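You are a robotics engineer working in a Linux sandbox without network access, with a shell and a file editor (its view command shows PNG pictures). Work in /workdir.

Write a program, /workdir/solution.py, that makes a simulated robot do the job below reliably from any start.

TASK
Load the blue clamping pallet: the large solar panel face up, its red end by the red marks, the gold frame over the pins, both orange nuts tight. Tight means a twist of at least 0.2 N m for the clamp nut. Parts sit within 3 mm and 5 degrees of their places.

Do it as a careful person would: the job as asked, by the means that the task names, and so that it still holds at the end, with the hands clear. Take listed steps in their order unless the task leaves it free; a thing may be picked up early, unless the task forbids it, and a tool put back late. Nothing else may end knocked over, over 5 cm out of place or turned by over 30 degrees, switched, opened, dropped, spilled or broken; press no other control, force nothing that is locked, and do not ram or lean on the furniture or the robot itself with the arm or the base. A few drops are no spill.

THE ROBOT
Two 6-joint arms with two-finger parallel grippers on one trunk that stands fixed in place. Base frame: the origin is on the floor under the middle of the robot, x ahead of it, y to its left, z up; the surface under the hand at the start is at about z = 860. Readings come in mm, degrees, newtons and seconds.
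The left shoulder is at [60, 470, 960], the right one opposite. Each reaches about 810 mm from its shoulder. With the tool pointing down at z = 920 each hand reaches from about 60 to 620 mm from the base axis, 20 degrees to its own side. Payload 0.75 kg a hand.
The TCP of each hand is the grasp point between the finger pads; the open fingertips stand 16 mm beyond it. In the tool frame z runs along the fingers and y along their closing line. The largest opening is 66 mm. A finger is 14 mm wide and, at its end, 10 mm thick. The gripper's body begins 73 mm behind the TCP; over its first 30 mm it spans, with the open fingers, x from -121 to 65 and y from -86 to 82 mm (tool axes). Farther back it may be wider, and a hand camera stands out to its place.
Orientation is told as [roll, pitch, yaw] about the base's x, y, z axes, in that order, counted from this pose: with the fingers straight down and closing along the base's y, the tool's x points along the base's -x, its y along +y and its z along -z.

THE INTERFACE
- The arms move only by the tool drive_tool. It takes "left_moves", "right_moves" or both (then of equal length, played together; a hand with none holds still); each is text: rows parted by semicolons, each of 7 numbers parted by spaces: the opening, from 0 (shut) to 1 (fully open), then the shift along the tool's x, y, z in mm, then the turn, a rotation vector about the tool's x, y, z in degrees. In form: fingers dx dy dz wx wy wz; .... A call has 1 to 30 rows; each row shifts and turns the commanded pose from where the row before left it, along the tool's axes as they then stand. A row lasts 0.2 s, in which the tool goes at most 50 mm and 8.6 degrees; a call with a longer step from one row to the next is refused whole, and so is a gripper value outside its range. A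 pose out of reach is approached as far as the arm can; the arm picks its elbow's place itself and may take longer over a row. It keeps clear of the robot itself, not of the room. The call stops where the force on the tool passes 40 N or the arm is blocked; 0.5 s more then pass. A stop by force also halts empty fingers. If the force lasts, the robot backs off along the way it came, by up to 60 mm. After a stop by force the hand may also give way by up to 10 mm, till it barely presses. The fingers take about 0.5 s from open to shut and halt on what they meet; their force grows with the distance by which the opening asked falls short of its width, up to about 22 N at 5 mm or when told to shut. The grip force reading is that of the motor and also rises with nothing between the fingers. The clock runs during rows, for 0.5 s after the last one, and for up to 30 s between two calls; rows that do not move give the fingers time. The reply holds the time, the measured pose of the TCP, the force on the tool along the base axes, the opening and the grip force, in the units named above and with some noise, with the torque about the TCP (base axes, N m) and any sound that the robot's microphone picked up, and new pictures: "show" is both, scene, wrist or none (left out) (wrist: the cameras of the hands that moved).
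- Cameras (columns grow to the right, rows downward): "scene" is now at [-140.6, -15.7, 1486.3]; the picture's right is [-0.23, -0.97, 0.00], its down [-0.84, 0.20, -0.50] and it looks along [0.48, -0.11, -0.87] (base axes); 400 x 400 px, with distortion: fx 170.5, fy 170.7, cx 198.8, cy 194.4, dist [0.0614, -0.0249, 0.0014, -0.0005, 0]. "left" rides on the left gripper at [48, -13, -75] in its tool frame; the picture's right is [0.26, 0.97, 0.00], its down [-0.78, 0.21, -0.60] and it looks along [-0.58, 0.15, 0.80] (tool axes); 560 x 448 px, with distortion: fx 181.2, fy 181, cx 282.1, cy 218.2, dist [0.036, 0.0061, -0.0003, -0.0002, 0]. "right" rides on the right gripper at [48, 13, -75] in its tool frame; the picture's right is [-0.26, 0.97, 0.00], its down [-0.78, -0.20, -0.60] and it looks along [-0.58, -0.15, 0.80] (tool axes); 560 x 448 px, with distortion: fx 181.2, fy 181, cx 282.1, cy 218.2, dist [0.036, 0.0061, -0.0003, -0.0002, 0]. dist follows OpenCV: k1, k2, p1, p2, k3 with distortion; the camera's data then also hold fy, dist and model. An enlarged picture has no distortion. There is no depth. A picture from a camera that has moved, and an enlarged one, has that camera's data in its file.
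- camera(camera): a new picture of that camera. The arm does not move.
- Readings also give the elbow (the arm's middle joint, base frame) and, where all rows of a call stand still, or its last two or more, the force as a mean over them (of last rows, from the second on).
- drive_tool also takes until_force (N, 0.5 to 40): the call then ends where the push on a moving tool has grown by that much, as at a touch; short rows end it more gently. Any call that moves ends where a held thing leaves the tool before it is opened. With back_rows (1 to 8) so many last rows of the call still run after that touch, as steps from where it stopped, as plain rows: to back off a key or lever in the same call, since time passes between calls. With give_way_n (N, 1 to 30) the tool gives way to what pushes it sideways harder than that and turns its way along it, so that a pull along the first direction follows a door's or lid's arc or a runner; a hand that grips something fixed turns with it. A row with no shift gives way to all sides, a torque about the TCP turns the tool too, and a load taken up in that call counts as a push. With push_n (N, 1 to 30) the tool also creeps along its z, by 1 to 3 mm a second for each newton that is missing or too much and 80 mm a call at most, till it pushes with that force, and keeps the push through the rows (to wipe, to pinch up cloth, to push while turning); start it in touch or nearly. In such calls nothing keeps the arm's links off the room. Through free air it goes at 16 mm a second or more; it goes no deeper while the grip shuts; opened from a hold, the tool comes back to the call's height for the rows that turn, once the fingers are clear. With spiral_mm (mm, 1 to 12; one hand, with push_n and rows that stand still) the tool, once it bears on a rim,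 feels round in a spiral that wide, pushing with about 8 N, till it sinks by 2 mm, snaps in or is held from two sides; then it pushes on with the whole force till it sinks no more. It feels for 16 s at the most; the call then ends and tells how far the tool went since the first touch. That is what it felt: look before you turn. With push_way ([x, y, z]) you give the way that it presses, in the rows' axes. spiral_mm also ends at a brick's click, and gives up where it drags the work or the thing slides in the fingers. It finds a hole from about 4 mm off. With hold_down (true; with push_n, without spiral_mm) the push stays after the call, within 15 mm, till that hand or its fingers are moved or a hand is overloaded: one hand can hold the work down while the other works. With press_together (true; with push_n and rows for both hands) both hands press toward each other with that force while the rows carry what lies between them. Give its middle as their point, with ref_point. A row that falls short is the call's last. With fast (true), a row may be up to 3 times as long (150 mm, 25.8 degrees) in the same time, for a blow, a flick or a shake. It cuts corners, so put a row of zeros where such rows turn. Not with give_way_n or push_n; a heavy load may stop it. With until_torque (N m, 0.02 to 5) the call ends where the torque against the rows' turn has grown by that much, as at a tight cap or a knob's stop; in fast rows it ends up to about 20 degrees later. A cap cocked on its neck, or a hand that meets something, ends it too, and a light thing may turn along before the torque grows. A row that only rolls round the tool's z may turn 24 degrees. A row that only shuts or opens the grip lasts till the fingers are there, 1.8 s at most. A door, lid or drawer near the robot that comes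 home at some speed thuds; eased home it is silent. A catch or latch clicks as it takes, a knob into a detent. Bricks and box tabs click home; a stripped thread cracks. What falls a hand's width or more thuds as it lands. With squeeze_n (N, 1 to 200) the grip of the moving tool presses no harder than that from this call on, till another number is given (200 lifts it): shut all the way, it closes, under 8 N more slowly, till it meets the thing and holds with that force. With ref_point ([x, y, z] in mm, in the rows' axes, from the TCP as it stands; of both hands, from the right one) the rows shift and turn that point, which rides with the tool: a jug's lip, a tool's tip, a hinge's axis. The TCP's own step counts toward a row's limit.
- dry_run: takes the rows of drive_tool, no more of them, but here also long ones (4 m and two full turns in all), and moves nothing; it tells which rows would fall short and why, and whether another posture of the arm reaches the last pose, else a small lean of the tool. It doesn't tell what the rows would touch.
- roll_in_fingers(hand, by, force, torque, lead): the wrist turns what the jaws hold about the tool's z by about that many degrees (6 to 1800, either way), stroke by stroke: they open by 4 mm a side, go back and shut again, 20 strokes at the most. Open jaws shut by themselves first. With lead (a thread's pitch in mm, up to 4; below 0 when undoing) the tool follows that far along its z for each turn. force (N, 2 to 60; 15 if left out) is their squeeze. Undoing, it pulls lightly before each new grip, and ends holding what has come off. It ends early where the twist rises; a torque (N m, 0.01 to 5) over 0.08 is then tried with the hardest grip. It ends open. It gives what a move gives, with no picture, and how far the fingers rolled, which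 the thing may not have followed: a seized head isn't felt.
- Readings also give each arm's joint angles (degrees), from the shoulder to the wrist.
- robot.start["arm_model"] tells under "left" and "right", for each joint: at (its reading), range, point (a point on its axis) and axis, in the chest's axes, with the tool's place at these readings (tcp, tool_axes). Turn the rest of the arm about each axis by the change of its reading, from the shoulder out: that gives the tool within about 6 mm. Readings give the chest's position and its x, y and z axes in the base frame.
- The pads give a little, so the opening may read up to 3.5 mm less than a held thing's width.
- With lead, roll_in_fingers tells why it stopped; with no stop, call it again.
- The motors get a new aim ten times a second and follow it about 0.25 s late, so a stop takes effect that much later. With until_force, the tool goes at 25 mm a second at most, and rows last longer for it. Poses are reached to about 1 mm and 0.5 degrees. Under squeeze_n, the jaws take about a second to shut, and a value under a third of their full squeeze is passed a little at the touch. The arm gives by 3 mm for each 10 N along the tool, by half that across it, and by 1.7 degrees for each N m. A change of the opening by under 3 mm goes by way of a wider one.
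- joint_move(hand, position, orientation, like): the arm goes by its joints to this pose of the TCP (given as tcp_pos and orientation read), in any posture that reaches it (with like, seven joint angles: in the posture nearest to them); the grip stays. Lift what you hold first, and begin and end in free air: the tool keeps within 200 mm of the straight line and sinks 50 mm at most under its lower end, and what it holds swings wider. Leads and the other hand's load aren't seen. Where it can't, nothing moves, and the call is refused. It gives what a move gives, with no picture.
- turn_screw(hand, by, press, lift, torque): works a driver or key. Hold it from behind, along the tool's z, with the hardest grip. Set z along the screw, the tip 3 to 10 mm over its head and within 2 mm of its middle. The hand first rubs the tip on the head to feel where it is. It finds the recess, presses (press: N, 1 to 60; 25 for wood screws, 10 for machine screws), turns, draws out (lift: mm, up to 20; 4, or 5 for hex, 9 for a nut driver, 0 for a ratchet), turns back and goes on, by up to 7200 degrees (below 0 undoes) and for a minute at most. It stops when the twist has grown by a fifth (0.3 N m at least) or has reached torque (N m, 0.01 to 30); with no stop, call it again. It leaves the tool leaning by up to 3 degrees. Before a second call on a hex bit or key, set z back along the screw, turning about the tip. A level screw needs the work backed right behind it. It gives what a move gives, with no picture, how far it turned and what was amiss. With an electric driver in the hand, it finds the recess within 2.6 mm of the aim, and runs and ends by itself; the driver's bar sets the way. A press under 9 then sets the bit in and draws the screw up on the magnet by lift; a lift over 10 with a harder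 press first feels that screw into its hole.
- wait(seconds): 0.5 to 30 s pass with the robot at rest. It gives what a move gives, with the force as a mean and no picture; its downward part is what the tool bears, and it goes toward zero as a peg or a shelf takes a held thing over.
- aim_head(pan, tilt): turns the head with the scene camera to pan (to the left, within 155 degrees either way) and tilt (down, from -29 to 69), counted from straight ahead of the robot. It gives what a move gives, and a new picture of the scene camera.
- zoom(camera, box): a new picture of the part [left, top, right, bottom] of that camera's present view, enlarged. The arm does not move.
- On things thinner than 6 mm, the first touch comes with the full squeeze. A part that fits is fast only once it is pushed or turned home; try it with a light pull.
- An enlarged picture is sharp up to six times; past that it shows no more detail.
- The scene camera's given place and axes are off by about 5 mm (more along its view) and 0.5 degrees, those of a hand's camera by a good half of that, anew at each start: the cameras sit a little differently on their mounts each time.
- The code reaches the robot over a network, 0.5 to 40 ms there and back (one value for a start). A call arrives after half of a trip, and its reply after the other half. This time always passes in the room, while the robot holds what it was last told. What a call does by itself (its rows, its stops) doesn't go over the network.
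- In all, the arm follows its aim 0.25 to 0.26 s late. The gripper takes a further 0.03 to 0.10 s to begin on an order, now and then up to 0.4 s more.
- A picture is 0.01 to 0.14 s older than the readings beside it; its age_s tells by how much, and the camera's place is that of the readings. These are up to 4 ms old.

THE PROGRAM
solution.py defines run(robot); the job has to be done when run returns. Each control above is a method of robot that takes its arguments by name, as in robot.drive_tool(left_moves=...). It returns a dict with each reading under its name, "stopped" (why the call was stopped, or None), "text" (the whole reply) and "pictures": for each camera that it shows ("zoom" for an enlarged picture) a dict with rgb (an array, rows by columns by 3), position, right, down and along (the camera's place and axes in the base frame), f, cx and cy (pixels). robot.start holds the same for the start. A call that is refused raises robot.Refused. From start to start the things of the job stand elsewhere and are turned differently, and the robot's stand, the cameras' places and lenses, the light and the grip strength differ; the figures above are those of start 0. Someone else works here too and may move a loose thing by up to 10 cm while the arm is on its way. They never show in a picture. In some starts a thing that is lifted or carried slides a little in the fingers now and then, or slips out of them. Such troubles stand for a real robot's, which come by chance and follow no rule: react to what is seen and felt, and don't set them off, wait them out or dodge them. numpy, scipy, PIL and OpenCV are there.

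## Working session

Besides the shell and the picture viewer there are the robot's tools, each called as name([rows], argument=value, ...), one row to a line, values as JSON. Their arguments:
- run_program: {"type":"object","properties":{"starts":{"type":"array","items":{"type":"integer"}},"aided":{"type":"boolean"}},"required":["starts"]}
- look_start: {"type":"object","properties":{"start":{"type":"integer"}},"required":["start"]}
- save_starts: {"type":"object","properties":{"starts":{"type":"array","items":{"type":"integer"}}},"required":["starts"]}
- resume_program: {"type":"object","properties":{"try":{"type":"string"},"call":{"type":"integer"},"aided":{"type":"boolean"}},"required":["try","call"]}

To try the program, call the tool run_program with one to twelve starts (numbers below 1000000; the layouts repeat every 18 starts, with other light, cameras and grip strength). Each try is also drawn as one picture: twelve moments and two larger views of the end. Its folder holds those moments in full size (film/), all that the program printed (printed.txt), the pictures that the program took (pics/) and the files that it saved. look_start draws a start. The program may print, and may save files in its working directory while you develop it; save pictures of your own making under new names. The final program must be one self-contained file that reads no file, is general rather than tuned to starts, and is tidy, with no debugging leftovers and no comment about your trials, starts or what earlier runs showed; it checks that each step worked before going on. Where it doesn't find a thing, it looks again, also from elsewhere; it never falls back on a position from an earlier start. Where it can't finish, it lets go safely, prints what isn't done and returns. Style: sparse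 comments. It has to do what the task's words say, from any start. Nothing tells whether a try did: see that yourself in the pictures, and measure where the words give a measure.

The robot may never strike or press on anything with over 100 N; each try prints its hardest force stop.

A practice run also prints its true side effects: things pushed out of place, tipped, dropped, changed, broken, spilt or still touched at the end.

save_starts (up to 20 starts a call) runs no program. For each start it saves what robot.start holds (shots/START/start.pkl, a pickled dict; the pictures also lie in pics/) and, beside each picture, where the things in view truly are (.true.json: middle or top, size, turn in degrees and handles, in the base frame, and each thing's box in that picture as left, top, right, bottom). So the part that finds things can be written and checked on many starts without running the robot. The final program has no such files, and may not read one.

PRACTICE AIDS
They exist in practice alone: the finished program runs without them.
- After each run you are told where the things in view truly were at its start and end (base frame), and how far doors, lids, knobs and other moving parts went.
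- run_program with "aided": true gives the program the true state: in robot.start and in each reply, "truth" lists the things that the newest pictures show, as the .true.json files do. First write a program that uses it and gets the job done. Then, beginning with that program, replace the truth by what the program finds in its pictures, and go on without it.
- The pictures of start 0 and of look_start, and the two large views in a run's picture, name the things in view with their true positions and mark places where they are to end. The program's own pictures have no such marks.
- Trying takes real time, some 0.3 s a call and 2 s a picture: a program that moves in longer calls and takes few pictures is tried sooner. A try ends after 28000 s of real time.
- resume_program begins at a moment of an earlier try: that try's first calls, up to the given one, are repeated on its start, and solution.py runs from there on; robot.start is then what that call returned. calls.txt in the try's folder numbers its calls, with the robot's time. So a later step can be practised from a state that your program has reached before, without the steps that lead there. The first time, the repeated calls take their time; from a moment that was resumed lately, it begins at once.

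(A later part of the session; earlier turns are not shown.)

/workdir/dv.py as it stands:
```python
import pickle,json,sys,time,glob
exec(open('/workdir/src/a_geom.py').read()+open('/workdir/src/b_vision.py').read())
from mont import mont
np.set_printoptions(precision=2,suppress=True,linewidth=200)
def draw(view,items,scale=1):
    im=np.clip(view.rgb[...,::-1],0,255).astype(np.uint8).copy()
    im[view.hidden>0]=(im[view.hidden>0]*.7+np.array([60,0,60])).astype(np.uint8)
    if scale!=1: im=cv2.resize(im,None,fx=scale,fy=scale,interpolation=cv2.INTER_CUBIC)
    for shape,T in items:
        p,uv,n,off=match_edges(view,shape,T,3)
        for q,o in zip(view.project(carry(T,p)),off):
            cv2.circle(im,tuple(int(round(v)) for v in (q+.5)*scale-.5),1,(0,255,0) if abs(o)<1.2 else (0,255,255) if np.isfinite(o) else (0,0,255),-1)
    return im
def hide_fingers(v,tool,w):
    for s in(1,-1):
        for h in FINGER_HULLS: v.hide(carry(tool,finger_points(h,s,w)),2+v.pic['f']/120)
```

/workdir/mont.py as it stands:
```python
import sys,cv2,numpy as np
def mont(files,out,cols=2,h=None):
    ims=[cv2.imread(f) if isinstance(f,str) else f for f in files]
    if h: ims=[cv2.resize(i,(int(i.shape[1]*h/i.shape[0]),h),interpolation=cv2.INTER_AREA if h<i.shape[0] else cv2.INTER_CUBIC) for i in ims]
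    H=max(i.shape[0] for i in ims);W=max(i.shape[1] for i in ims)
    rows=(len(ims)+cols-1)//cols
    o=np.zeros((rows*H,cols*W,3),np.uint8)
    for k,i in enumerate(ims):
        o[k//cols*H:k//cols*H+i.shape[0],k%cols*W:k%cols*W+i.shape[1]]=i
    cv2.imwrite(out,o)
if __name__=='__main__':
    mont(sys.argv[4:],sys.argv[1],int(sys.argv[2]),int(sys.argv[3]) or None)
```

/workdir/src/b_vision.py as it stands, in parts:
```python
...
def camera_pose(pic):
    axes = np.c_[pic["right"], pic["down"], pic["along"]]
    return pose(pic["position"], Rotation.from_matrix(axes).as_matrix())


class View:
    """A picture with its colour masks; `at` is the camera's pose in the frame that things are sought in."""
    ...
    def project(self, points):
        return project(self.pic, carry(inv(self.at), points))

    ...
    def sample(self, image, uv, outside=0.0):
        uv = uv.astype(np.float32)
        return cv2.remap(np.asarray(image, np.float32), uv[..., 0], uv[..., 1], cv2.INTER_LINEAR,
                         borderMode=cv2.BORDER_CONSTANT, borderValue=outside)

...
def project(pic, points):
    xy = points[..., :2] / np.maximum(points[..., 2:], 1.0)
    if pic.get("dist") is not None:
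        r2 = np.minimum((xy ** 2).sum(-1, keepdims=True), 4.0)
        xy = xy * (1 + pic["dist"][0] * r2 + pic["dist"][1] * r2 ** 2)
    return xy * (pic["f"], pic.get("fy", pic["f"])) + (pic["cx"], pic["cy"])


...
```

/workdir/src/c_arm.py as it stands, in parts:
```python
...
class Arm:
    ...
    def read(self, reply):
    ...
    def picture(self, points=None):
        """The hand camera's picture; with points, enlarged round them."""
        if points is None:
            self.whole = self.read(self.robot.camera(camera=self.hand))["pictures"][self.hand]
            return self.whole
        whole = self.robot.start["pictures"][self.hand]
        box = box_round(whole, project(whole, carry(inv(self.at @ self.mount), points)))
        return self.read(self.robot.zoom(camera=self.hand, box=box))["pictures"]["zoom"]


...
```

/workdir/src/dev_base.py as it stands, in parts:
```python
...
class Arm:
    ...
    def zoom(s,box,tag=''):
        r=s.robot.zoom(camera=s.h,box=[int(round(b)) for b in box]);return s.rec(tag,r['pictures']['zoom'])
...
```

run_program(starts=[0,1,2,3,4,5,8,9,15,16], aided=true)

```text
start 0: the program crashed; ended at 10 s after 10 calls; force stops 0; side effects: none; picture: runs/010_start0/film.png
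truly, at the start (base frame, mm): clamping pallet middle [358.0, -75.0, 878.0], turned 7.0 degrees; large solar panel middle [311.0, -206.0, 875.0], turned -82.0 degrees; clamp frame middle [420.0, 52.0, 864.0], turned -8.0 degrees; clamp nut middle [450.0, 145.0, 867.0], turned 6.0 degrees; clamp nut middle [434.0, 196.0, 867.0], turned -55.0 degrees; ribbed parts board middle [338.0, -259.0, 867.0], turned -92.0 degrees; emergency stop button middle [575.0, -130.0, 939.0], slid to 0.0 (shut 0.0, open 8.0); wiping sponge middle [550.0, -222.0, 871.0]; main switch middle [575.0, -65.0, 923.0], turned to 90.0 degrees (shut 0.0, open 90.0); ink pad middle [553.0, -300.0, 865.0], turned -90.0 degrees; reset button middle [575.0, -10.0, 917.0], slid to -0.0 (shut 0.0, open 4.0); belt switch middle [575.0, 155.0, 924.0], turned to 50.0 degrees (shut 0.0, open 100.0); stopper switch middle [575.0, 100.0, 924.0], turned to 0.0 degrees (shut 0.0, open 90.0); rubber stamp middle [555.0, -362.0, 890.0], turned -2.0 degrees; clamp switch middle [575.0, 45.0, 924.0], turned to 0.0 degrees (shut 0.0, open 90.0); antistatic brush middle [692.0, -222.0, 869.0], turned 10.0 degrees
truly, at the end (base frame, mm): clamping pallet middle [358.0, -75.0, 878.0], turned 7.0 degrees; large solar panel middle [311.0, -206.0, 875.0], turned -82.0 degrees; clamp frame middle [420.0, 52.0, 864.0], turned -8.0 degrees; clamp nut middle [450.0, 145.0, 867.0], turned 6.0 degrees; clamp nut middle [434.0, 196.0, 867.0], turned -55.0 degrees; ribbed parts board middle [338.0, -259.0, 867.0], turned -92.0 degrees; wiping sponge middle [550.0, -222.0, 871.0]; ink pad middle [553.0, -300.0, 865.0], turned -90.0 degrees; emergency stop button middle [575.0, -130.0, 939.0], slid to 0.0 (shut 0.0, open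 8.0); rubber stamp middle [555.0, -362.0, 890.0], turned -2.0 degrees; main switch middle [575.0, -65.0, 923.0], turned to 90.0 degrees (shut 0.0, open 90.0); reset button middle [575.0, -10.0, 917.0], slid to -0.0 (shut 0.0, open 4.0); clamp switch middle [575.0, 45.0, 924.0], turned to 0.0 degrees (shut 0.0, open 90.0); pass bin middle [680.0, -315.0, 877.0], turned -90.0 degrees; antistatic brush middle [692.0, -222.0, 869.0], turned 10.0 degrees; stopper switch middle [575.0, 100.0, 924.0], turned to 0.0 degrees (shut 0.0, open 90.0)
truly, parts that move: emergency stop button slides from 0 (shut) to 8 (open) mm: 0 at the start, 0 to 0 on the way, 0 at the end; main switch turns from 0 (shut) to 90 (open) degrees: 90 at the start, 90 to 90 on the way, 90 at the end; reset button slides from 0 (shut) to 4 (open) mm: -0 at the start, -0 to -0 on the way, -0 at the end; belt switch turns from 0 (shut) to 100 (open) degrees: 50 at the start, 50 to 50 on the way, 50 at the end; stopper switch turns from 0 (shut) to 90 (open) degrees: 0 at the start, 0 to 0 on the way, 0 at the end; clamp switch turns from 0 (shut) to 90 (open) degrees: 0 at the start, 0 to 0 on the way, 0 at the end
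left [-59.7   7.8 -12.4  -0.   95.2 -59.5] [-59.7   7.8 -12.4   0.   95.2 -59.5] (np.float64(-59.7), np.float64(59.5))
[-2.68  0.61  3.07  0.55 -0.47  0.03]
right [ 50.3   7.8 -12.3   0.   95.2  50.2] [ 50.3   7.8 -12.3   0.   95.2  50.2] (np.float64(50.300000000000004), np.float64(-50.19999999999999))
[-3.21 -1.03  0.98 -0.67 -0.28 -0.04]
Traceback (most recent call last):
  File "solution.py", line 548, in run
    try: _run(rec)
         ~~~~^^^^^
  File "solution.py", line 533, in run
    a.picture()
    ~~~~~~~~~^^
  File "solution.py", line 498, in picture
    self.whole = self.read(self.robot.camera(camera=self.hand))["pictures"][self.hand]
                 ~~~~~~~~~^^^^^^^^^^^^^^^^^^^^^^^^^^^^^^^^^^^^^
  File "solution.py", line 426, in read
    self.joints = np.array(reply[self.hand + "_joint angles"])[[0, 1, 3, 4, 5, 6]] * (s, 1, 1, s, 1, s) - (0, 0, 90, 0, 0, 0)
                           ~~~~~^^^^^^^^^^^^^^^^^^^^^^^^^^^^^
KeyError: 'right_joint angles'

start 1: the program crashed; ended at 10 s after 10 calls; force stops 0; side effects: none; picture: runs/010_start1/film.png
truly, at the start (base frame, mm): clamping pallet middle [426.0, 39.0, 878.0], turned -78.0 degrees; large solar panel middle [403.0, -198.0, 872.0], turned 76.0 degrees; clamp frame middle [551.0, 50.0, 864.0], turned 79.0 degrees; clamp nut middle [447.0, 208.0, 867.0], turned -37.0 degrees; clamp nut middle [573.0, 273.0, 867.0], turned -64.0 degrees; ribbed parts board middle [453.0, -185.0, 867.0], turned -116.0 degrees; stopper switch middle [675.0, 200.0, 924.0], turned to 0.0 degrees (shut 0.0, open 90.0); clamp switch middle [675.0, 145.0, 924.0], turned to 0.0 degrees (shut 0.0, open 90.0); belt switch middle [675.0, 255.0, 924.0], turned to 50.0 degrees (shut 0.0, open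 100.0); emergency stop button middle [675.0, -30.0, 939.0], slid to 0.0 (shut 0.0, open 8.0); reset button middle [675.0, 90.0, 917.0], slid to -0.0 (shut 0.0, open 4.0); wiping sponge middle [650.0, -122.0, 871.0]
truly, at the end (base frame, mm): clamping pallet middle [426.0, 39.0, 878.0], turned -78.0 degrees; large solar panel middle [403.0, -198.0, 872.0], turned 76.0 degrees; clamp frame middle [551.0, 50.0, 864.0], turned 79.0 degrees; clamp nut middle [447.0, 208.0, 867.0], turned -37.0 degrees; clamp nut middle [573.0, 273.0, 867.0], turned -64.0 degrees; ribbed parts board middle [453.0, -185.0, 867.0], turned -116.0 degrees; ink pad middle [653.0, -200.0, 865.0], turned -90.0 degrees; rubber stamp middle [655.0, -262.0, 890.0], turned -2.0 degrees; wiping sponge middle [650.0, -122.0, 871.0]; emergency stop button middle [675.0, -30.0, 939.0], slid to 0.0 (shut 0.0, open 8.0); main switch middle [675.0, 35.0, 923.0], turned to 90.0 degrees (shut 0.0, open 90.0); pass bin middle [780.0, -215.0, 877.0], turned -90.0 degrees; reset button middle [675.0, 90.0, 917.0], slid to -0.0 (shut 0.0, open 4.0); antistatic brush middle [792.0, -122.0, 869.0], turned 10.0 degrees; clamp switch middle [675.0, 145.0, 924.0], turned to 0.0 degrees (shut 0.0, open 90.0); belt switch middle [675.0, 255.0, 924.0], turned to 50.0 degrees (shut 0.0, open 100.0)
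truly, parts that move: stopper switch turns from 0 (shut) to 90 (open) degrees: 0 at the start, 0 to 0 on the way, 0 at the end; clamp switch turns from 0 (shut) to 90 (open) degrees: 0 at the start, 0 to 0 on the way, 0 at the end; belt switch turns from 0 (shut) to 100 (open) degrees: 50 at the start, 50 to 50 on the way, 50 at the end; emergency stop button slides from 0 (shut) to 8 (open) mm: 0 at the start, 0 to 0 on the way, 0 at the end; reset button slides from 0 (shut) to 4 (open) mm: -0 at the start, -0 to -0 on the way, -0 at the end; main switch turns from 0 (shut) to 90 (open) degrees: 90 at the start, 90 to 90 on the way, 90 at the end
left [-49.5   4.4 -20.2  -0.  106.4 -49.4] [-49.5   4.4 -20.2   0.  106.4 -49.4] (np.float64(-49.500000000000014), np.float64(49.400000000000006))
[-1.58 -0.3   0.45  0.41 -0.75 -0.27]
right [ 60.3  17.7 -34.7  -0.1 107.7  60.3] [ 60.3  17.7 -34.7  -0.1 107.7  60.3] (np.float64(60.30000000000002), np.float64(-60.329821357968086))
[ 0.21 -0.97  2.71 -0.69 -0.99 -0.05]
Traceback (most recent call last):
  File "solution.py", line 548, in run
    try: _run(rec)
         ~~~~^^^^^
  File "solution.py", line 533, in run
    a.picture()
    ~~~~~~~~~^^
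  File "solution.py", line 498, in picture
    self.whole = self.read(self.robot.camera(camera=self.hand))["pictures"][self.hand]
                 ~~~~~~~~~^^^^^^^^^^^^^^^^^^^^^^^^^^^^^^^^^^^^^
  File "solution.py", line 426, in read
    self.joints = np.array(reply[self.hand + "_joint angles"])[[0, 1, 3, 4, 5, 6]] * (s, 1, 1, s, 1, s) - (0, 0, 90, 0, 0, 0)
                           ~~~~~^^^^^^^^^^^^^^^^^^^^^^^^^^^^^
KeyError: 'right_joint angles'

start 2: the program crashed; ended at 10 s after 10 calls; force stops 0; side effects: none; picture: runs/010_start2/film.png
truly, at the start (base frame, mm): clamping pallet middle [501.0, 54.0, 878.0], turned 81.0 degrees; large solar panel middle [494.0, -188.0, 864.0], turned 20.0 degrees; clamp frame middle [350.0, 107.0, 864.0], turned 71.0 degrees; clamp nut middle [343.0, 241.0, 867.0], turned 117.0 degrees; clamp nut middle [410.0, 249.0, 867.0], turned -102.0 degrees; ribbed parts board middle [407.0, -216.0, 867.0], turned -83.0 degrees; emergency stop button middle [625.0, -30.0, 939.0], slid to 0.0 (shut 0.0, open 8.0); wiping sponge middle [600.0, -122.0, 871.0]; main switch middle [625.0, 35.0, 923.0], turned to 90.0 degrees (shut 0.0, open 90.0); ink pad middle [603.0, -200.0, 865.0], turned -90.0 degrees; reset button middle [625.0, 90.0, 917.0], slid to -0.0 (shut 0.0, open 4.0); stopper switch middle [625.0, 200.0, 924.0], turned to 0.0 degrees (shut 0.0, open 90.0); belt switch middle [625.0, 255.0, 924.0], turned to 50.0 degrees (shut 0.0, open 100.0); rubber stamp middle [605.0, -262.0, 890.0], turned -2.0 degrees; clamp switch middle [625.0, 145.0, 924.0], turned to 0.0 degrees (shut 0.0, open 90.0)
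truly, at the end (base frame, mm): clamping pallet middle [501.0, 54.0, 878.0], turned 81.0 degrees; large solar panel middle [494.0, -188.0, 864.0], turned 20.0 degrees; clamp frame middle [350.0, 107.0, 864.0], turned 71.0 degrees; clamp nut middle [343.0, 241.0, 867.0], turned 117.0 degrees; clamp nut middle [410.0, 249.0, 867.0], turned -102.0 degrees; ribbed parts board middle [407.0, -216.0, 867.0], turned -83.0 degrees; ink pad middle [603.0, -200.0, 865.0], turned -90.0 degrees; wiping sponge middle [600.0, -122.0, 871.0]; rubber stamp middle [605.0, -262.0, 890.0], turned -2.0 degrees; emergency stop button middle [625.0, -30.0, 939.0], slid to 0.0 (shut 0.0, open 8.0); pass bin middle [730.0, -215.0, 877.0], turned -90.0 degrees; main switch middle [625.0, 35.0, 923.0], turned to 90.0 degrees (shut 0.0, open 90.0); antistatic brush middle [742.0, -122.0, 869.0], turned 10.0 degrees; reset button middle [625.0, 90.0, 917.0], slid to -0.0 (shut 0.0, open 4.0); reject bin middle [825.0, -215.0, 877.0], turned -90.0 degrees; clamp switch middle [625.0, 145.0, 924.0], turned to 0.0 degrees (shut 0.0, open 90.0)
truly, parts that move: emergency stop button slides from 0 (shut) to 8 (open) mm: 0 at the start, 0 to 0 on the way, 0 at the end; main switch turns from 0 (shut) to 90 (open) degrees: 90 at the start, 90 to 90 on the way, 90 at the end; reset button slides from 0 (shut) to 4 (open) mm: -0 at the start, -0 to -0 on the way, -0 at the end; stopper switch turns from 0 (shut) to 90 (open) degrees: 0 at the start, 0 to 0 on the way, 0 at the end; belt switch turns from 0 (shut) to 100 (open) degrees: 50 at the start, 50 to 50 on the way, 50 at the end; clamp switch turns from 0 (shut) to 90 (open) degrees: 0 at the start, 0 to 0 on the way, 0 at the end
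left [-48.9  -3.3 -11.4  -0.  105.3 -48.8] [-48.9  -3.3 -11.4   0.  105.3 -48.8] (np.float64(-48.9), np.float64(48.80000000000001))
[-1.54  3.63  2.55  0.32 -0.65  0.02]
right [ 61.1  21.5 -31.9   0.  101.1  61. ] [ 61.1  21.5 -31.9  -0.  101.1  61. ] (np.float64(61.1), np.float64(-60.99999999999997))
[-4.56 -0.24  0.7  -0.76 -0.39  0.15]
Traceback (most recent call last):
  File "solution.py", line 548, in run
    try: _run(rec)
         ~~~~^^^^^
  File "solution.py", line 533, in run
    a.picture()
    ~~~~~~~~~^^
  File "solution.py", line 498, in picture
    self.whole = self.read(self.robot.camera(camera=self.hand))["pictures"][self.hand]
                 ~~~~~~~~~^^^^^^^^^^^^^^^^^^^^^^^^^^^^^^^^^^^^^
  File "solution.py", line 426, in read
    self.joints = np.array(reply[self.hand + "_joint angles"])[[0, 1, 3, 4, 5, 6]] * (s, 1, 1, s, 1, s) - (0, 0, 90, 0, 0, 0)
                           ~~~~~^^^^^^^^^^^^^^^^^^^^^^^^^^^^^
KeyError: 'right_joint angles'

start 3: the program crashed; ended at 9 s after 10 calls; force stops 0; side effects: none; picture: runs/010_start3/film.png
truly, at the start (base frame, mm): clamping pallet middle [373.0, -68.0, 878.0], turned 17.0 degrees; large solar panel middle [308.0, -323.0, 875.0], turned 61.0 degrees; clamp frame middle [411.0, 69.0, 864.0], turned -11.0 degrees; clamp nut middle [395.0, 197.0, 867.0], turned 176.0 degrees; clamp nut middle [461.0, 155.0, 867.0], turned -3.0 degrees; ribbed parts board middle [331.0, -283.0, 867.0], turned -92.0 degrees; emergency stop button middle [575.0, -130.0, 939.0], slid to 0.0 (shut 0.0, open 8.0); main switch middle [575.0, -65.0, 923.0], turned to 90.0 degrees (shut 0.0, open 90.0); reset button middle [575.0, -10.0, 917.0], slid to -0.0 (shut 0.0, open 4.0); stopper switch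 middle [575.0, 100.0, 924.0], turned to 0.0 degrees (shut 0.0, open 90.0); belt switch middle [575.0, 155.0, 924.0], turned to 50.0 degrees (shut 0.0, open 100.0); clamp switch middle [575.0, 45.0, 924.0], turned to 0.0 degrees (shut 0.0, open 90.0); wiping sponge middle [550.0, -222.0, 871.0]; ink pad middle [553.0, -300.0, 865.0], turned -90.0 degrees; rubber stamp middle [555.0, -362.0, 890.0], turned -2.0 degrees
truly, at the end (base frame, mm): clamping pallet middle [373.0, -68.0, 878.0], turned 17.0 degrees; large solar panel middle [308.0, -323.0, 875.0], turned 61.0 degrees; clamp frame middle [411.0, 69.0, 864.0], turned -11.0 degrees; clamp nut middle [395.0, 197.0, 867.0], turned 176.0 degrees; clamp nut middle [461.0, 155.0, 867.0], turned -3.0 degrees; ribbed parts board middle [331.0, -283.0, 867.0], turned -92.0 degrees; rubber stamp middle [555.0, -362.0, 890.0], turned -2.0 degrees; ink pad middle [553.0, -300.0, 865.0], turned -90.0 degrees; wiping sponge middle [550.0, -222.0, 871.0]; emergency stop button middle [575.0, -130.0, 939.0], slid to 0.0 (shut 0.0, open 8.0); main switch middle [575.0, -65.0, 923.0], turned to 90.0 degrees (shut 0.0, open 90.0); pass bin middle [680.0, -315.0, 877.0], turned -90.0 degrees; antistatic brush middle [692.0, -222.0, 869.0], turned 10.0 degrees; reset button middle [575.0, -10.0, 917.0], slid to -0.0 (shut 0.0, open 4.0); belt switch middle [575.0, 155.0, 924.0], turned to 50.0 degrees (shut 0.0, open 100.0)
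truly, parts that move: emergency stop button slides from 0 (shut) to 8 (open) mm: 0 at the start, 0 to 0 on the way, 0 at the end; main switch turns from 0 (shut) to 90 (open) degrees: 90 at the start, 90 to 90 on the way, 90 at the end; reset button slides from 0 (shut) to 4 (open) mm: -0 at the start, -0 to -0 on the way, -0 at the end; stopper switch turns from 0 (shut) to 90 (open) degrees: 0 at the start, 0 to 0 on the way, 0 at the end; belt switch turns from 0 (shut) to 100 (open) degrees: 50 at the start, 50 to 50 on the way, 50 at the end; clamp switch turns from 0 (shut) to 90 (open) degrees: 0 at the start, 0 to 0 on the way, 0 at the end
left [-59.7   9.1 -14.1  -0.   95.7 -59.6] [-59.7   9.1 -14.1   0.   95.7 -59.6] (np.float64(-59.7), np.float64(59.60000000000002))
[-4.34  4.11 -0.53  0.73 -0.6   0.15]
right [ 60.4  16.1 -23.8   0.   98.4  60.3] [ 60.4  16.1 -23.8   0.   98.4  60.3] (np.float64(60.4), np.float64(-60.30000000000001))
[-3.16 -1.45  0.98 -0.67 -0.28 -0.04]
Traceback (most recent call last):
  File "solution.py", line 548, in run
    try: _run(rec)
         ~~~~^^^^^
  File "solution.py", line 533, in run
    a.picture()
    ~~~~~~~~~^^
  File "solution.py", line 498, in picture
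    self.whole = self.read(self.robot.camera(camera=self.hand))["pictures"][self.hand]
                 ~~~~~~~~~^^^^^^^^^^^^^^^^^^^^^^^^^^^^^^^^^^^^^
  File "solution.py", line 426, in read
    self.joints = np.array(reply[self.hand + "_joint angles"])[[0, 1, 3, 4, 5, 6]] * (s, 1, 1, s, 1, s) - (0, 0, 90, 0, 0, 0)
                           ~~~~~^^^^^^^^^^^^^^^^^^^^^^^^^^^^^
KeyError: 'right_joint angles'

start 4: the program crashed; ended at 10 s after 10 calls; force stops 0; side effects: none; picture: runs/010_start4/film.png
truly, at the start (base frame, mm): clamping pallet middle [552.0, -3.0, 878.0], turned -124.0 degrees; large solar panel middle [457.0, -212.0, 871.0], turned -21.0 degrees; clamp frame middle [565.0, 171.0, 864.0], turned 179.0 degrees; clamp nut middle [489.0, 254.0, 867.0], turned 125.0 degrees; clamp nut middle [423.0, 270.0, 867.0], turned -144.0 degrees; ribbed parts board middle [504.0, -215.0, 867.0], turned -88.0 degrees
truly, at the end (base frame, mm): clamping pallet middle [552.0, -3.0, 878.0], turned -124.0 degrees; large solar panel middle [457.0, -212.0, 871.0], turned -21.0 degrees; clamp frame middle [565.0, 171.0, 864.0], turned 179.0 degrees; clamp nut middle [489.0, 254.0, 867.0], turned 125.0 degrees; clamp nut middle [423.0, 270.0, 867.0], turned -144.0 degrees; ribbed parts board middle [504.0, -215.0, 867.0], turned -88.0 degrees; wiping sponge middle [700.0, -172.0, 871.0]; ink pad middle [703.0, -250.0, 865.0], turned -90.0 degrees; rubber stamp middle [705.0, -312.0, 890.0], turned -2.0 degrees; emergency stop button middle [725.0, -80.0, 939.0], slid to 0.0 (shut 0.0, open 8.0); main switch middle [725.0, -15.0, 923.0], turned to 90.0 degrees (shut 0.0, open 90.0); reset button middle [725.0, 40.0, 917.0], slid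 to -0.0 (shut 0.0, open 4.0); pass bin middle [830.0, -265.0, 877.0], turned -90.0 degrees; antistatic brush middle [842.0, -172.0, 869.0], turned 10.0 degrees; clamp switch middle [725.0, 95.0, 924.0], turned to 0.0 degrees (shut 0.0, open 90.0)
truly, parts that move: emergency stop button slides from 0 (shut) to 8 (open) mm: 0 at the start, 0 to 0 on the way, 0 at the end; main switch turns from 0 (shut) to 90 (open) degrees: 90 at the start, 90 to 90 on the way, 90 at the end; reset button slides from 0 (shut) to 4 (open) mm: -0 at the start, -0 to -0 on the way, -0 at the end; clamp switch turns from 0 (shut) to 90 (open) degrees: 0 at the start, 0 to 0 on the way, 0 at the end
left [-49.4   1.9 -10.4  -0.   99.1 -49.3] [-49.4   1.9 -10.4   0.   99.1 -49.3] (np.float64(-49.399999999999984), np.float64(49.30000000000001))
[-2.31  1.    0.16  0.49 -0.96 -0.06]
right [ 60.5  17.3 -25.5   0.   99.   60.4] [ 60.5  17.3 -25.5   0.   99.   60.4] (np.float64(60.5), np.float64(-60.39999999999998))
[-3.08  1.65  2.12 -0.77 -0.28 -0.15]
Traceback (most recent call last):
  File "solution.py", line 548, in run
    try: _run(rec)
         ~~~~^^^^^
  File "solution.py", line 533, in run
    a.picture()
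    ~~~~~~~~~^^
  File "solution.py", line 498, in picture
    self.whole = self.read(self.robot.camera(camera=self.hand))["pictures"][self.hand]
                 ~~~~~~~~~^^^^^^^^^^^^^^^^^^^^^^^^^^^^^^^^^^^^^
  File "solution.py", line 426, in read
    self.joints = np.array(reply[self.hand + "_joint angles"])[[0, 1, 3, 4, 5, 6]] * (s, 1, 1, s, 1, s) - (0, 0, 90, 0, 0, 0)
                           ~~~~~^^^^^^^^^^^^^^^^^^^^^^^^^^^^^
KeyError: 'right_joint angles'

start 5: the program crashed; ended at 10 s after 10 calls; force stops 0; side effects: none; picture: runs/010_start5/film.png
truly, at the start (base frame, mm): clamping pallet middle [332.0, 39.0, 878.0], turned -114.0 degrees; large solar panel middle [338.0, -197.0, 869.0], turned 114.0 degrees; clamp frame middle [425.0, 211.0, 864.0], turned 174.0 degrees; clamp nut middle [287.0, 230.0, 867.0], turned 169.0 degrees; clamp nut middle [333.0, 290.0, 867.0], turned 87.0 degrees; belt switch middle [575.0, 255.0, 924.0], turned to 50.0 degrees (shut 0.0, open 100.0); stopper switch middle [575.0, 200.0, 924.0], turned to 0.0 degrees (shut 0.0, open 90.0); clamp switch middle [575.0, 145.0, 924.0], turned to 0.0 degrees (shut 0.0, open 90.0); ribbed parts board middle [393.0, -202.0, 867.0], turned -78.0 degrees; emergency stop button middle [575.0, -30.0, 939.0], slid to 0.0 (shut 0.0, open 8.0); reset button middle [575.0, 90.0, 917.0], slid to -0.0 (shut 0.0, open 4.0); main switch middle [575.0, 35.0, 923.0], turned to 90.0 degrees (shut 0.0, open 90.0); wiping sponge middle [550.0, -122.0, 871.0]; ink pad middle [553.0, -200.0, 865.0], turned -90.0 degrees; rubber stamp middle [555.0, -262.0, 890.0], turned -2.0 degrees; test button middle [771.0, 215.0, 905.0], slid to -0.0 (shut 0.0, open 4.0)
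truly, at the end (base frame, mm): clamping pallet middle [332.0, 39.0, 878.0], turned -114.0 degrees; large solar panel middle [338.0, -197.0, 869.0], turned 114.0 degrees; clamp frame middle [425.0, 211.0, 864.0], turned 174.0 degrees; clamp nut middle [287.0, 230.0, 867.0], turned 169.0 degrees; clamp nut middle [333.0, 290.0, 867.0], turned 87.0 degrees; ribbed parts board middle [393.0, -202.0, 867.0], turned -78.0 degrees; ink pad middle [553.0, -200.0, 865.0], turned -90.0 degrees; rubber stamp middle [555.0, -262.0, 890.0], turned -2.0 degrees; wiping sponge middle [550.0, -122.0, 871.0]; emergency stop button middle [575.0, -30.0, 939.0], slid to 0.0 (shut 0.0, open 8.0); main switch middle [575.0, 35.0, 923.0], turned to 90.0 degrees (shut 0.0, open 90.0); pass bin middle [680.0, -215.0, 877.0], turned -90.0 degrees; belt switch middle [575.0, 255.0, 924.0], turned to 50.0 degrees (shut 0.0, open 100.0); reset button middle [575.0, 90.0, 917.0], slid to -0.0 (shut 0.0, open 4.0); antistatic brush middle [692.0, -122.0, 869.0], turned 10.0 degrees; stopper switch middle [575.0, 200.0, 924.0], turned to 0.0 degrees (shut 0.0, open 90.0)
truly, parts that move: belt switch turns from 0 (shut) to 100 (open) degrees: 50 at the start, 50 to 50 on the way, 50 at the end; stopper switch turns from 0 (shut) to 90 (open) degrees: 0 at the start, 0 to 0 on the way, 0 at the end; clamp switch turns from 0 (shut) to 90 (open) degrees: 0 at the start, 0 to 0 on the way, 0 at the end; emergency stop button slides from 0 (shut) to 8 (open) mm: 0 at the start, 0 to 0 on the way, 0 at the end; reset button slides from 0 (shut) to 4 (open) mm: -0 at the start, -0 to -0 on the way, -0 at the end; main switch turns from 0 (shut) to 90 (open) degrees: 90 at the start, 90 to 90 on the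 way, 90 at the end; test button slides from 0 (shut) to 4 (open) mm: -0 at the start, -0 to -0 on the way, -0 at the end
left [-26.    1.6  -4.5  -0.   93.5 -26. ] [-26.    1.6  -4.5  -0.   93.5 -26. ] (np.float64(-26.0), np.float64(26.0))
[-3.08  1.06  2.14  0.09 -0.11 -0.19]
right [ 62.9  35.5 -55.3   0.  110.6  62.7] [ 62.9  35.5 -55.3   0.  110.6  62.7] (np.float64(62.90000000000002), np.float64(-62.70000000000002))
[-0.79 -0.36  0.29 -1.16 -0.43  0.12]
Traceback (most recent call last):
  File "solution.py", line 548, in run
    try: _run(rec)
         ~~~~^^^^^
  File "solution.py", line 533, in run
    a.picture()
    ~~~~~~~~~^^
  File "solution.py", line 498, in picture
    self.whole = self.read(self.robot.camera(camera=self.hand))["pictures"][self.hand]
                 ~~~~~~~~~^^^^^^^^^^^^^^^^^^^^^^^^^^^^^^^^^^^^^
  File "solution.py", line 426, in read
    self.joints = np.array(reply[self.hand + "_joint angles"])[[0, 1, 3, 4, 5, 6]] * (s, 1, 1, s, 1, s) - (0, 0, 90, 0, 0, 0)
                           ~~~~~^^^^^^^^^^^^^^^^^^^^^^^^^^^^^
KeyError: 'right_joint angles'

start 8: the program crashed; ended at 10 s after 10 calls; force stops 0; side effects: none; picture: runs/010_start8/film.png
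truly, at the start (base frame, mm): clamping pallet middle [471.0, -78.0, 878.0], turned -103.0 degrees; large solar panel middle [449.0, -280.0, 869.0], turned 99.0 degrees; clamp frame middle [508.0, 84.0, 864.0], turned -9.0 degrees; clamp nut middle [445.0, 210.0, 867.0], turned 85.0 degrees; clamp nut middle [551.0, 226.0, 867.0], turned -142.0 degrees; ribbed parts board middle [513.0, -289.0, 867.0], turned -67.0 degrees; emergency stop button middle [675.0, -130.0, 939.0], slid to 0.0 (shut 0.0, open 8.0); main switch middle [675.0, -65.0, 923.0], turned to 90.0 degrees (shut 0.0, open 90.0); reset button middle [675.0, -10.0, 917.0], slid to -0.0 (shut 0.0, open 4.0); wiping sponge middle [650.0, -222.0, 871.0]
truly, at the end (base frame, mm): clamping pallet middle [471.0, -78.0, 878.0], turned -103.0 degrees; large solar panel middle [449.0, -280.0, 869.0], turned 99.0 degrees; clamp frame middle [508.0, 84.0, 864.0], turned -9.0 degrees; clamp nut middle [445.0, 210.0, 867.0], turned 85.0 degrees; clamp nut middle [551.0, 226.0, 867.0], turned -142.0 degrees; ribbed parts board middle [513.0, -289.0, 867.0], turned -67.0 degrees; ink pad middle [653.0, -300.0, 865.0], turned -90.0 degrees; wiping sponge middle [650.0, -222.0, 871.0]; rubber stamp middle [655.0, -362.0, 890.0], turned -2.0 degrees; emergency stop button middle [675.0, -130.0, 939.0], slid to 0.0 (shut 0.0, open 8.0); main switch middle [675.0, -65.0, 923.0], turned to 90.0 degrees (shut 0.0, open 90.0); pass bin middle [780.0, -315.0, 877.0], turned -90.0 degrees; reset button middle [675.0, -10.0, 917.0], slid to -0.0 (shut 0.0, open 4.0); antistatic brush middle [792.0, -222.0, 869.0], turned 10.0 degrees; clamp switch middle [675.0, 45.0, 924.0], turned to 0.0 degrees (shut 0.0, open 90.0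); reject bin middle [875.0, -315.0, 877.0], turned -90.0 degrees
truly, parts that move: emergency stop button slides from 0 (shut) to 8 (open) mm: 0 at the start, 0 to 0 on the way, 0 at the end; main switch turns from 0 (shut) to 90 (open) degrees: 90 at the start, 90 to 90 on the way, 90 at the end; reset button slides from 0 (shut) to 4 (open) mm: -0 at the start, -0 to -0 on the way, -0 at the end; clamp switch turns from 0 (shut) to 90 (open) degrees: 0 at the start, 0 to 0 on the way, 0 at the end
left [-59.8  12.2 -28.2  -0.  106.7 -59.7] [-59.8  12.2 -28.2  -0.  106.7 -59.7] (np.float64(-59.8), np.float64(59.69999999999999))
[-4.38  1.08  5.55  0.68 -1.09  0.04]
right [ 60.   12.1 -17.9   0.   96.6  59.8] [ 60.   12.1 -17.9   0.   96.6  59.8] (np.float64(59.999999999999986), np.float64(-59.79999999999998))
[-0.45 -1.91  1.66 -0.8   0.   -0.05]
Traceback (most recent call last):
  File "solution.py", line 548, in run
    try: _run(rec)
         ~~~~^^^^^
  File "solution.py", line 533, in run
    a.picture()
    ~~~~~~~~~^^
  File "solution.py", line 498, in picture
    self.whole = self.read(self.robot.camera(camera=self.hand))["pictures"][self.hand]
                 ~~~~~~~~~^^^^^^^^^^^^^^^^^^^^^^^^^^^^^^^^^^^^^
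  File "solution.py", line 426, in read
    self.joints = np.array(reply[self.hand + "_joint angles"])[[0, 1, 3, 4, 5, 6]] * (s, 1, 1, s, 1, s) - (0, 0, 90, 0, 0, 0)
                           ~~~~~^^^^^^^^^^^^^^^^^^^^^^^^^^^^^
KeyError: 'right_joint angles'

start 9: the program crashed; ended at 10 s after 10 calls; force stops 0; side effects: none; picture: runs/010_start9/film.png
truly, at the start (base frame, mm): clamping pallet middle [474.0, 65.0, 878.0], turned 15.0 degrees; large solar panel middle [428.0, -95.0, 871.0], turned -149.0 degrees; clamp frame middle [478.0, 246.0, 864.0], turned 16.0 degrees; clamp nut middle [399.0, 375.0, 867.0], turned -143.0 degrees; clamp nut middle [494.0, 444.0, 867.0], turned 171.0 degrees; ribbed parts board middle [492.0, -122.0, 867.0], turned -71.0 degrees; stopper switch middle [675.0, 250.0, 924.0], turned to 0.0 degrees (shut 0.0, open 90.0); belt switch middle [675.0, 305.0, 924.0], turned to 50.0 degrees (shut 0.0, open 100.0); clamp switch middle [675.0, 195.0, 924.0], turned to 0.0 degrees (shut 0.0, open 90.0); emergency stop button middle [675.0, 20.0, 939.0], slid to 0.0 (shut 0.0, open 8.0); wiping sponge middle [650.0, -72.0, 871.0]; reset button middle [675.0, 140.0, 917.0], slid to -0.0 (shut 0.0, open 4.0); main switch middle [675.0, 85.0, 923.0], turned to 90.0 degrees (shut 0.0, open 90.0); ink pad middle [653.0, -150.0, 865.0], turned -90.0 degrees; rubber stamp middle [655.0, -212.0, 890.0], turned -2.0 degrees
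truly, at the end (base frame, mm): clamping pallet middle [474.0, 65.0, 878.0], turned 15.0 degrees; large solar panel middle [428.0, -95.0, 871.0], turned -149.0 degrees; clamp frame middle [478.0, 246.0, 864.0], turned 16.0 degrees; clamp nut middle [399.0, 375.0, 867.0], turned -143.0 degrees; clamp nut middle [494.0, 444.0, 867.0], turned 171.0 degrees; ribbed parts board middle [492.0, -122.0, 867.0], turned -71.0 degrees; wiping sponge middle [650.0, -72.0, 871.0]; ink pad middle [653.0, -150.0, 865.0], turned -90.0 degrees; rubber stamp middle [655.0, -212.0, 890.0], turned -2.0 degrees; emergency stop button middle [675.0, 20.0, 939.0], slid to 0.0 (shut 0.0, open 8.0); main switch middle [675.0, 85.0, 923.0], turned to 90.0 degrees (shut 0.0, open 90.0); reset button middle [675.0, 140.0, 917.0], slid to -0.0 (shut 0.0, open 4.0); pass bin middle [780.0, -165.0, 877.0], turned -90.0 degrees; clamp switch middle [675.0, 195.0, 924.0], turned to 0.0 degrees (shut 0.0, open 90.0); antistatic brush middle [792.0, -72.0, 869.0], turned 10.0 degrees; belt switch middle [675.0, 305.0, 924.0], turned to 50.0 degrees (shut 0.0, open 100.0)
truly, parts that move: stopper switch turns from 0 (shut) to 90 (open) degrees: 0 at the start, 0 to 0 on the way, 0 at the end; belt switch turns from 0 (shut) to 100 (open) degrees: 50 at the start, 50 to 50 on the way, 50 at the end; clamp switch turns from 0 (shut) to 90 (open) degrees: 0 at the start, 0 to 0 on the way, 0 at the end; emergency stop button slides from 0 (shut) to 8 (open) mm: 0 at the start, 0 to 0 on the way, 0 at the end; reset button slides from 0 (shut) to 4 (open) mm: -0 at the start, -0 to -0 on the way, -0 at the end; main switch turns from 0 (shut) to 90 (open) degrees: 90 at the start, 90 to 90 on the way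, 90 at the end
left [-37.3  -6.6  -0.6  -0.   97.8 -37.2] [-37.3  -6.6  -0.6  -0.   97.8 -37.2] (np.float64(-37.3), np.float64(37.19999999999999))
[-3.2  -0.03  1.42  0.35 -0.44 -0.08]
right [ 62.4  31.8 -48.9   0.  107.8  62.3] [ 62.4  31.8 -48.9  -0.  107.8  62.3] (np.float64(62.40000000000001), np.float64(-62.30000000000001))
[-1.71  1.95  2.1  -0.93 -0.7   0.04]
Traceback (most recent call last):
  File "solution.py", line 548, in run
    try: _run(rec)
         ~~~~^^^^^
  File "solution.py", line 533, in run
    a.picture()
    ~~~~~~~~~^^
  File "solution.py", line 498, in picture
    self.whole = self.read(self.robot.camera(camera=self.hand))["pictures"][self.hand]
                 ~~~~~~~~~^^^^^^^^^^^^^^^^^^^^^^^^^^^^^^^^^^^^^
  File "solution.py", line 426, in read
    self.joints = np.array(reply[self.hand + "_joint angles"])[[0, 1, 3, 4, 5, 6]] * (s, 1, 1, s, 1, s) - (0, 0, 90, 0, 0, 0)
                           ~~~~~^^^^^^^^^^^^^^^^^^^^^^^^^^^^^
KeyError: 'right_joint angles'

start 15: the program crashed; ended at 9 s after 10 calls; force stops 0; side effects: none; picture: runs/010_start15/film.png
truly, at the start (base frame, mm): clamping pallet middle [401.0, -69.0, 878.0], turned 64.0 degrees; large solar panel middle [340.0, -280.0, 866.0], turned 66.0 degrees; clamp frame middle [386.0, 104.0, 864.0], turned 14.0 degrees; clamp nut middle [265.0, 230.0, 867.0], turned 162.0 degrees; clamp nut middle [455.0, 251.0, 867.0], turned 51.0 degrees; belt switch middle [575.0, 155.0, 924.0], turned to 50.0 degrees (shut 0.0, open 100.0); stopper switch middle [575.0, 100.0, 924.0], turned to 0.0 degrees (shut 0.0, open 90.0); clamp switch middle [575.0, 45.0, 924.0], turned to 0.0 degrees (shut 0.0, open 90.0); emergency stop button middle [575.0,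 -130.0, 939.0], slid to 0.0 (shut 0.0, open 8.0); main switch middle [575.0, -65.0, 923.0], turned to 90.0 degrees (shut 0.0, open 90.0); ribbed parts board middle [393.0, -298.0, 867.0], turned -114.0 degrees; reset button middle [575.0, -10.0, 917.0], slid to -0.0 (shut 0.0, open 4.0); wiping sponge middle [550.0, -222.0, 871.0]; ink pad middle [553.0, -300.0, 865.0], turned -90.0 degrees
truly, at the end (base frame, mm): clamping pallet middle [401.0, -69.0, 878.0], turned 64.0 degrees; large solar panel middle [340.0, -280.0, 866.0], turned 66.0 degrees; clamp frame middle [386.0, 104.0, 864.0], turned 14.0 degrees; clamp nut middle [265.0, 230.0, 867.0], turned 162.0 degrees; clamp nut middle [455.0, 251.0, 867.0], turned 51.0 degrees; ribbed parts board middle [393.0, -298.0, 867.0], turned -114.0 degrees; wiping sponge middle [550.0, -222.0, 871.0]; ink pad middle [553.0, -300.0, 865.0], turned -90.0 degrees; rubber stamp middle [555.0, -362.0, 890.0], turned -2.0 degrees; emergency stop button middle [575.0, -130.0, 939.0], slid to 0.0 (shut 0.0, open 8.0); main switch middle [575.0, -65.0, 923.0], turned to 90.0 degrees (shut 0.0, open 90.0); pass bin middle [680.0, -315.0, 877.0], turned -90.0 degrees; reset button middle [575.0, -10.0, 917.0], slid to -0.0 (shut 0.0, open 4.0); antistatic brush middle [692.0, -222.0, 869.0], turned 10.0 degrees; clamp switch middle [575.0, 45.0, 924.0], turned to 0.0 degrees (shut 0.0, open 90.0); belt switch middle [575.0, 155.0, 924.0], turned to 50.0 degrees (shut 0.0, open 100.0)
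truly, parts that move: belt switch turns from 0 (shut) to 100 (open) degrees: 50 at the start, 50 to 50 on the way, 50 at the end; stopper switch turns from 0 (shut) to 90 (open) degrees: 0 at the start, 0 to 0 on the way, 0 at the end; clamp switch turns from 0 (shut) to 90 (open) degrees: 0 at the start, 0 to 0 on the way, 0 at the end; emergency stop button slides from 0 (shut) to 8 (open) mm: 0 at the start, 0 to 0 on the way, 0 at the end; main switch turns from 0 (shut) to 90 (open) degrees: 90 at the start, 90 to 90 on the way, 90 at the end; reset button slides from 0 (shut) to 4 (open) mm: -0 at the start, -0 to -0 on the way, -0 at the end
left [-50.2   7.  -11.2  -0.1  94.9 -50.1] [-50.2   7.  -11.2  -0.1  94.9 -50.1] (np.float64(-50.2), np.float64(50.09206694596247))
[-3.26  1.11  2.03  0.57 -0.27 -0.27]
right [ 61.   22.8 -39.1   0.1 106.9  60.9] [ 61.   22.8 -39.1   0.1 106.9  60.9] (np.float64(61.0), np.float64(-60.871430764979294))
[-2.81  0.55  2.34 -0.92 -0.8   0.04]
Traceback (most recent call last):
  File "solution.py", line 548, in run
    try: _run(rec)
         ~~~~^^^^^
  File "solution.py", line 533, in run
    a.picture()
    ~~~~~~~~~^^
  File "solution.py", line 498, in picture
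    self.whole = self.read(self.robot.camera(camera=self.hand))["pictures"][self.hand]
                 ~~~~~~~~~^^^^^^^^^^^^^^^^^^^^^^^^^^^^^^^^^^^^^
  File "solution.py", line 426, in read
    self.joints = np.array(reply[self.hand + "_joint angles"])[[0, 1, 3, 4, 5, 6]] * (s, 1, 1, s, 1, s) - (0, 0, 90, 0, 0, 0)
                           ~~~~~^^^^^^^^^^^^^^^^^^^^^^^^^^^^^
KeyError: 'right_joint angles'

start 16: the program crashed; ended at 9 s after 10 calls; force stops 0; side effects: none; picture: runs/010_start16/film.png
truly, at the start (base frame, mm): clamping pallet middle [376.0, 121.0, 878.0], turned -148.0 degrees; large solar panel middle [400.0, -38.0, 869.0], turned -92.0 degrees; clamp frame middle [351.0, 278.0, 864.0], turned 160.0 degrees; clamp nut middle [372.0, 414.0, 867.0], turned 83.0 degrees; clamp nut middle [475.0, 316.0, 867.0], turned -120.0 degrees; rubber stamp middle [555.0, -212.0, 890.0], turned -2.0 degrees; belt switch middle [575.0, 305.0, 924.0], turned to 50.0 degrees (shut 0.0, open 100.0); stopper switch middle [575.0, 250.0, 924.0], turned to 0.0 degrees (shut 0.0, open 90.0); clamp switch middle [575.0, 195.0, 924.0], turned to 0.0 degrees (shut 0.0, open 90.0); ink pad middle [553.0, -150.0, 865.0], turned -90.0 degrees; ribbed parts board middle [363.0, -96.0, 867.0], turned -59.0 degrees; main switch middle [575.0, 85.0, 923.0], turned to 90.0 degrees (shut 0.0, open 90.0); pass bin middle [680.0, -165.0, 877.0], turned -90.0 degrees; emergency stop button middle [575.0, 20.0, 939.0], slid to 0.0 (shut 0.0, open 8.0)
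truly, at the end (base frame, mm): clamping pallet middle [376.0, 121.0, 878.0], turned -148.0 degrees; large solar panel middle [400.0, -38.0, 869.0], turned -92.0 degrees; clamp frame middle [351.0, 278.0, 864.0], turned 160.0 degrees; clamp nut middle [372.0, 414.0, 867.0], turned 83.0 degrees; clamp nut middle [475.0, 316.0, 867.0], turned -120.0 degrees; ribbed parts board middle [363.0, -96.0, 867.0], turned -59.0 degrees; wiping sponge middle [550.0, -72.0, 871.0]; emergency stop button middle [575.0, 20.0, 939.0], slid to 0.0 (shut 0.0, open 8.0); ink pad middle [553.0, -150.0, 865.0], turned -90.0 degrees; main switch middle [575.0, 85.0, 923.0], turned to 90.0 degrees (shut 0.0, open 90.0); rubber stamp middle [555.0, -212.0, 890.0], turned -2.0 degrees; clamp switch middle [575.0, 195.0, 924.0], turned to 0.0 degrees (shut 0.0, open 90.0); antistatic brush middle [692.0, -72.0, 869.0], turned 10.0 degrees; pass bin middle [680.0, -165.0, 877.0], turned -90.0 degrees; stopper switch middle [575.0, 250.0, 924.0], turned to 0.0 degrees (shut 0.0, open 90.0); belt switch middle [575.0, 305.0, 924.0], turned to 50.0 degrees (shut 0.0, open 100.0)
truly, parts that move: belt switch turns from 0 (shut) to 100 (open) degrees: 50 at the start, 50 to 50 on the way, 50 at the end; stopper switch turns from 0 (shut) to 90 (open) degrees: 0 at the start, 0 to 0 on the way, 0 at the end; clamp switch turns from 0 (shut) to 90 (open) degrees: 0 at the start, 0 to 0 on the way, 0 at the end; main switch turns from 0 (shut) to 90 (open) degrees: 90 at the start, 90 to 90 on the way, 90 at the end; emergency stop button slides from 0 (shut) to 8 (open) mm: 0 at the start, 0 to 0 on the way, 0 at the end; reset button slides from 0 (shut) to 4 (open) mm: -0 at the start, -0 to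 -0 on the way, -0 at the end
left [-36.2 -10.7  -5.8  -0.  107.  -36.2] [-36.2 -10.7  -5.8  -0.  107.  -36.2] (np.float64(-36.20000000000001), np.float64(36.20000000000002))
[-2.31  2.09  2.98  0.22 -0.63  0.02]
right [ 0.  -3.8  9.1 -0.1 85.5  0.1] [ 0.  -3.8  9.1 -0.1 85.5  0.1] (np.float64(0.0), np.float64(-0.0914580973736463))
[-5.14  2.5   0.04 -0.05  0.4   0.5 ]
Traceback (most recent call last):
  File "solution.py", line 548, in run
    try: _run(rec)
         ~~~~^^^^^
  File "solution.py", line 533, in run
    a.picture()
    ~~~~~~~~~^^
  File "solution.py", line 498, in picture
    self.whole = self.read(self.robot.camera(camera=self.hand))["pictures"][self.hand]
                 ~~~~~~~~~^^^^^^^^^^^^^^^^^^^^^^^^^^^^^^^^^^^^^
  File "solution.py", line 426, in read
    self.joints = np.array(reply[self.hand + "_joint angles"])[[0, 1, 3, 4, 5, 6]] * (s, 1, 1, s, 1, s) - (0, 0, 90, 0, 0, 0)
                           ~~~~~^^^^^^^^^^^^^^^^^^^^^^^^^^^^^
KeyError: 'right_joint angles'
```

```bash
cd /workdir && python3 - <<'E'
import re
s=open('src/c_arm.py').read()
s=s.replace('''            self.whole = self.read(self.robot.camera(camera=self.hand))["pictures"][self.hand]
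            return self.whole
''','''            return self.robot.camera(camera=self.hand)["pictures"][self.hand]
''').replace('''self.read(self.robot.zoom(camera=self.hand, box=box))["pictures"]''','''self.robot.zoom(camera=self.hand, box=box)["pictures"]''')
open('src/c_arm.py','w').write(s)
E
python3 - <<'E'
exec(open('dv.py').read())
ims=[]
for s in (0,1,2,3,4,5,8,9,15,16):
    log=pickle.load(open(f'runs/010_start{s}/calls.pkl','rb'))
    pics=[r['pictures']['zoom'] for n,k,r in log if n=='zoom' and k['camera']=='scene']
    if s==0: print([k for n,k,r in log if n=='zoom'],[p['f'] for p in pics])
    xs,ys=np.arange(700,200,-1.5),np.arange(520,-460,-1.5)
    G=np.stack(np.meshgrid(xs,ys,[860.],indexing='ij'),-1)[:,:,0]
    acc=0;n=0
    for p in pics:
        v=View(p,camera_pose(p));uv=v.project(G);c=1-v.sample(v.hidden,uv,1.0);acc=acc+v.sample(v.rgb,uv)*(c>.99)[...,None];n=n+(c>.99)
    ims.append(np.clip(acc/np.maximum(n,1)[...,None],0,255)[...,::-1].astype(np.uint8))
mont(ims[:9],'tmp/m.png',3)
E
```

```text
[{'camera': 'scene', 'box': [212, 145, 313, 246]}, {'camera': 'scene', 'box': [148, 150, 240, 242]}, {'camera': 'scene', 'box': [75, 144, 178, 248]}, {'camera': 'left', 'box': [170, 120, 390, 295]}, {'camera': 'right', 'box': [170, 120, 390, 295]}] [680.1, 744.4, 661.0]
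```

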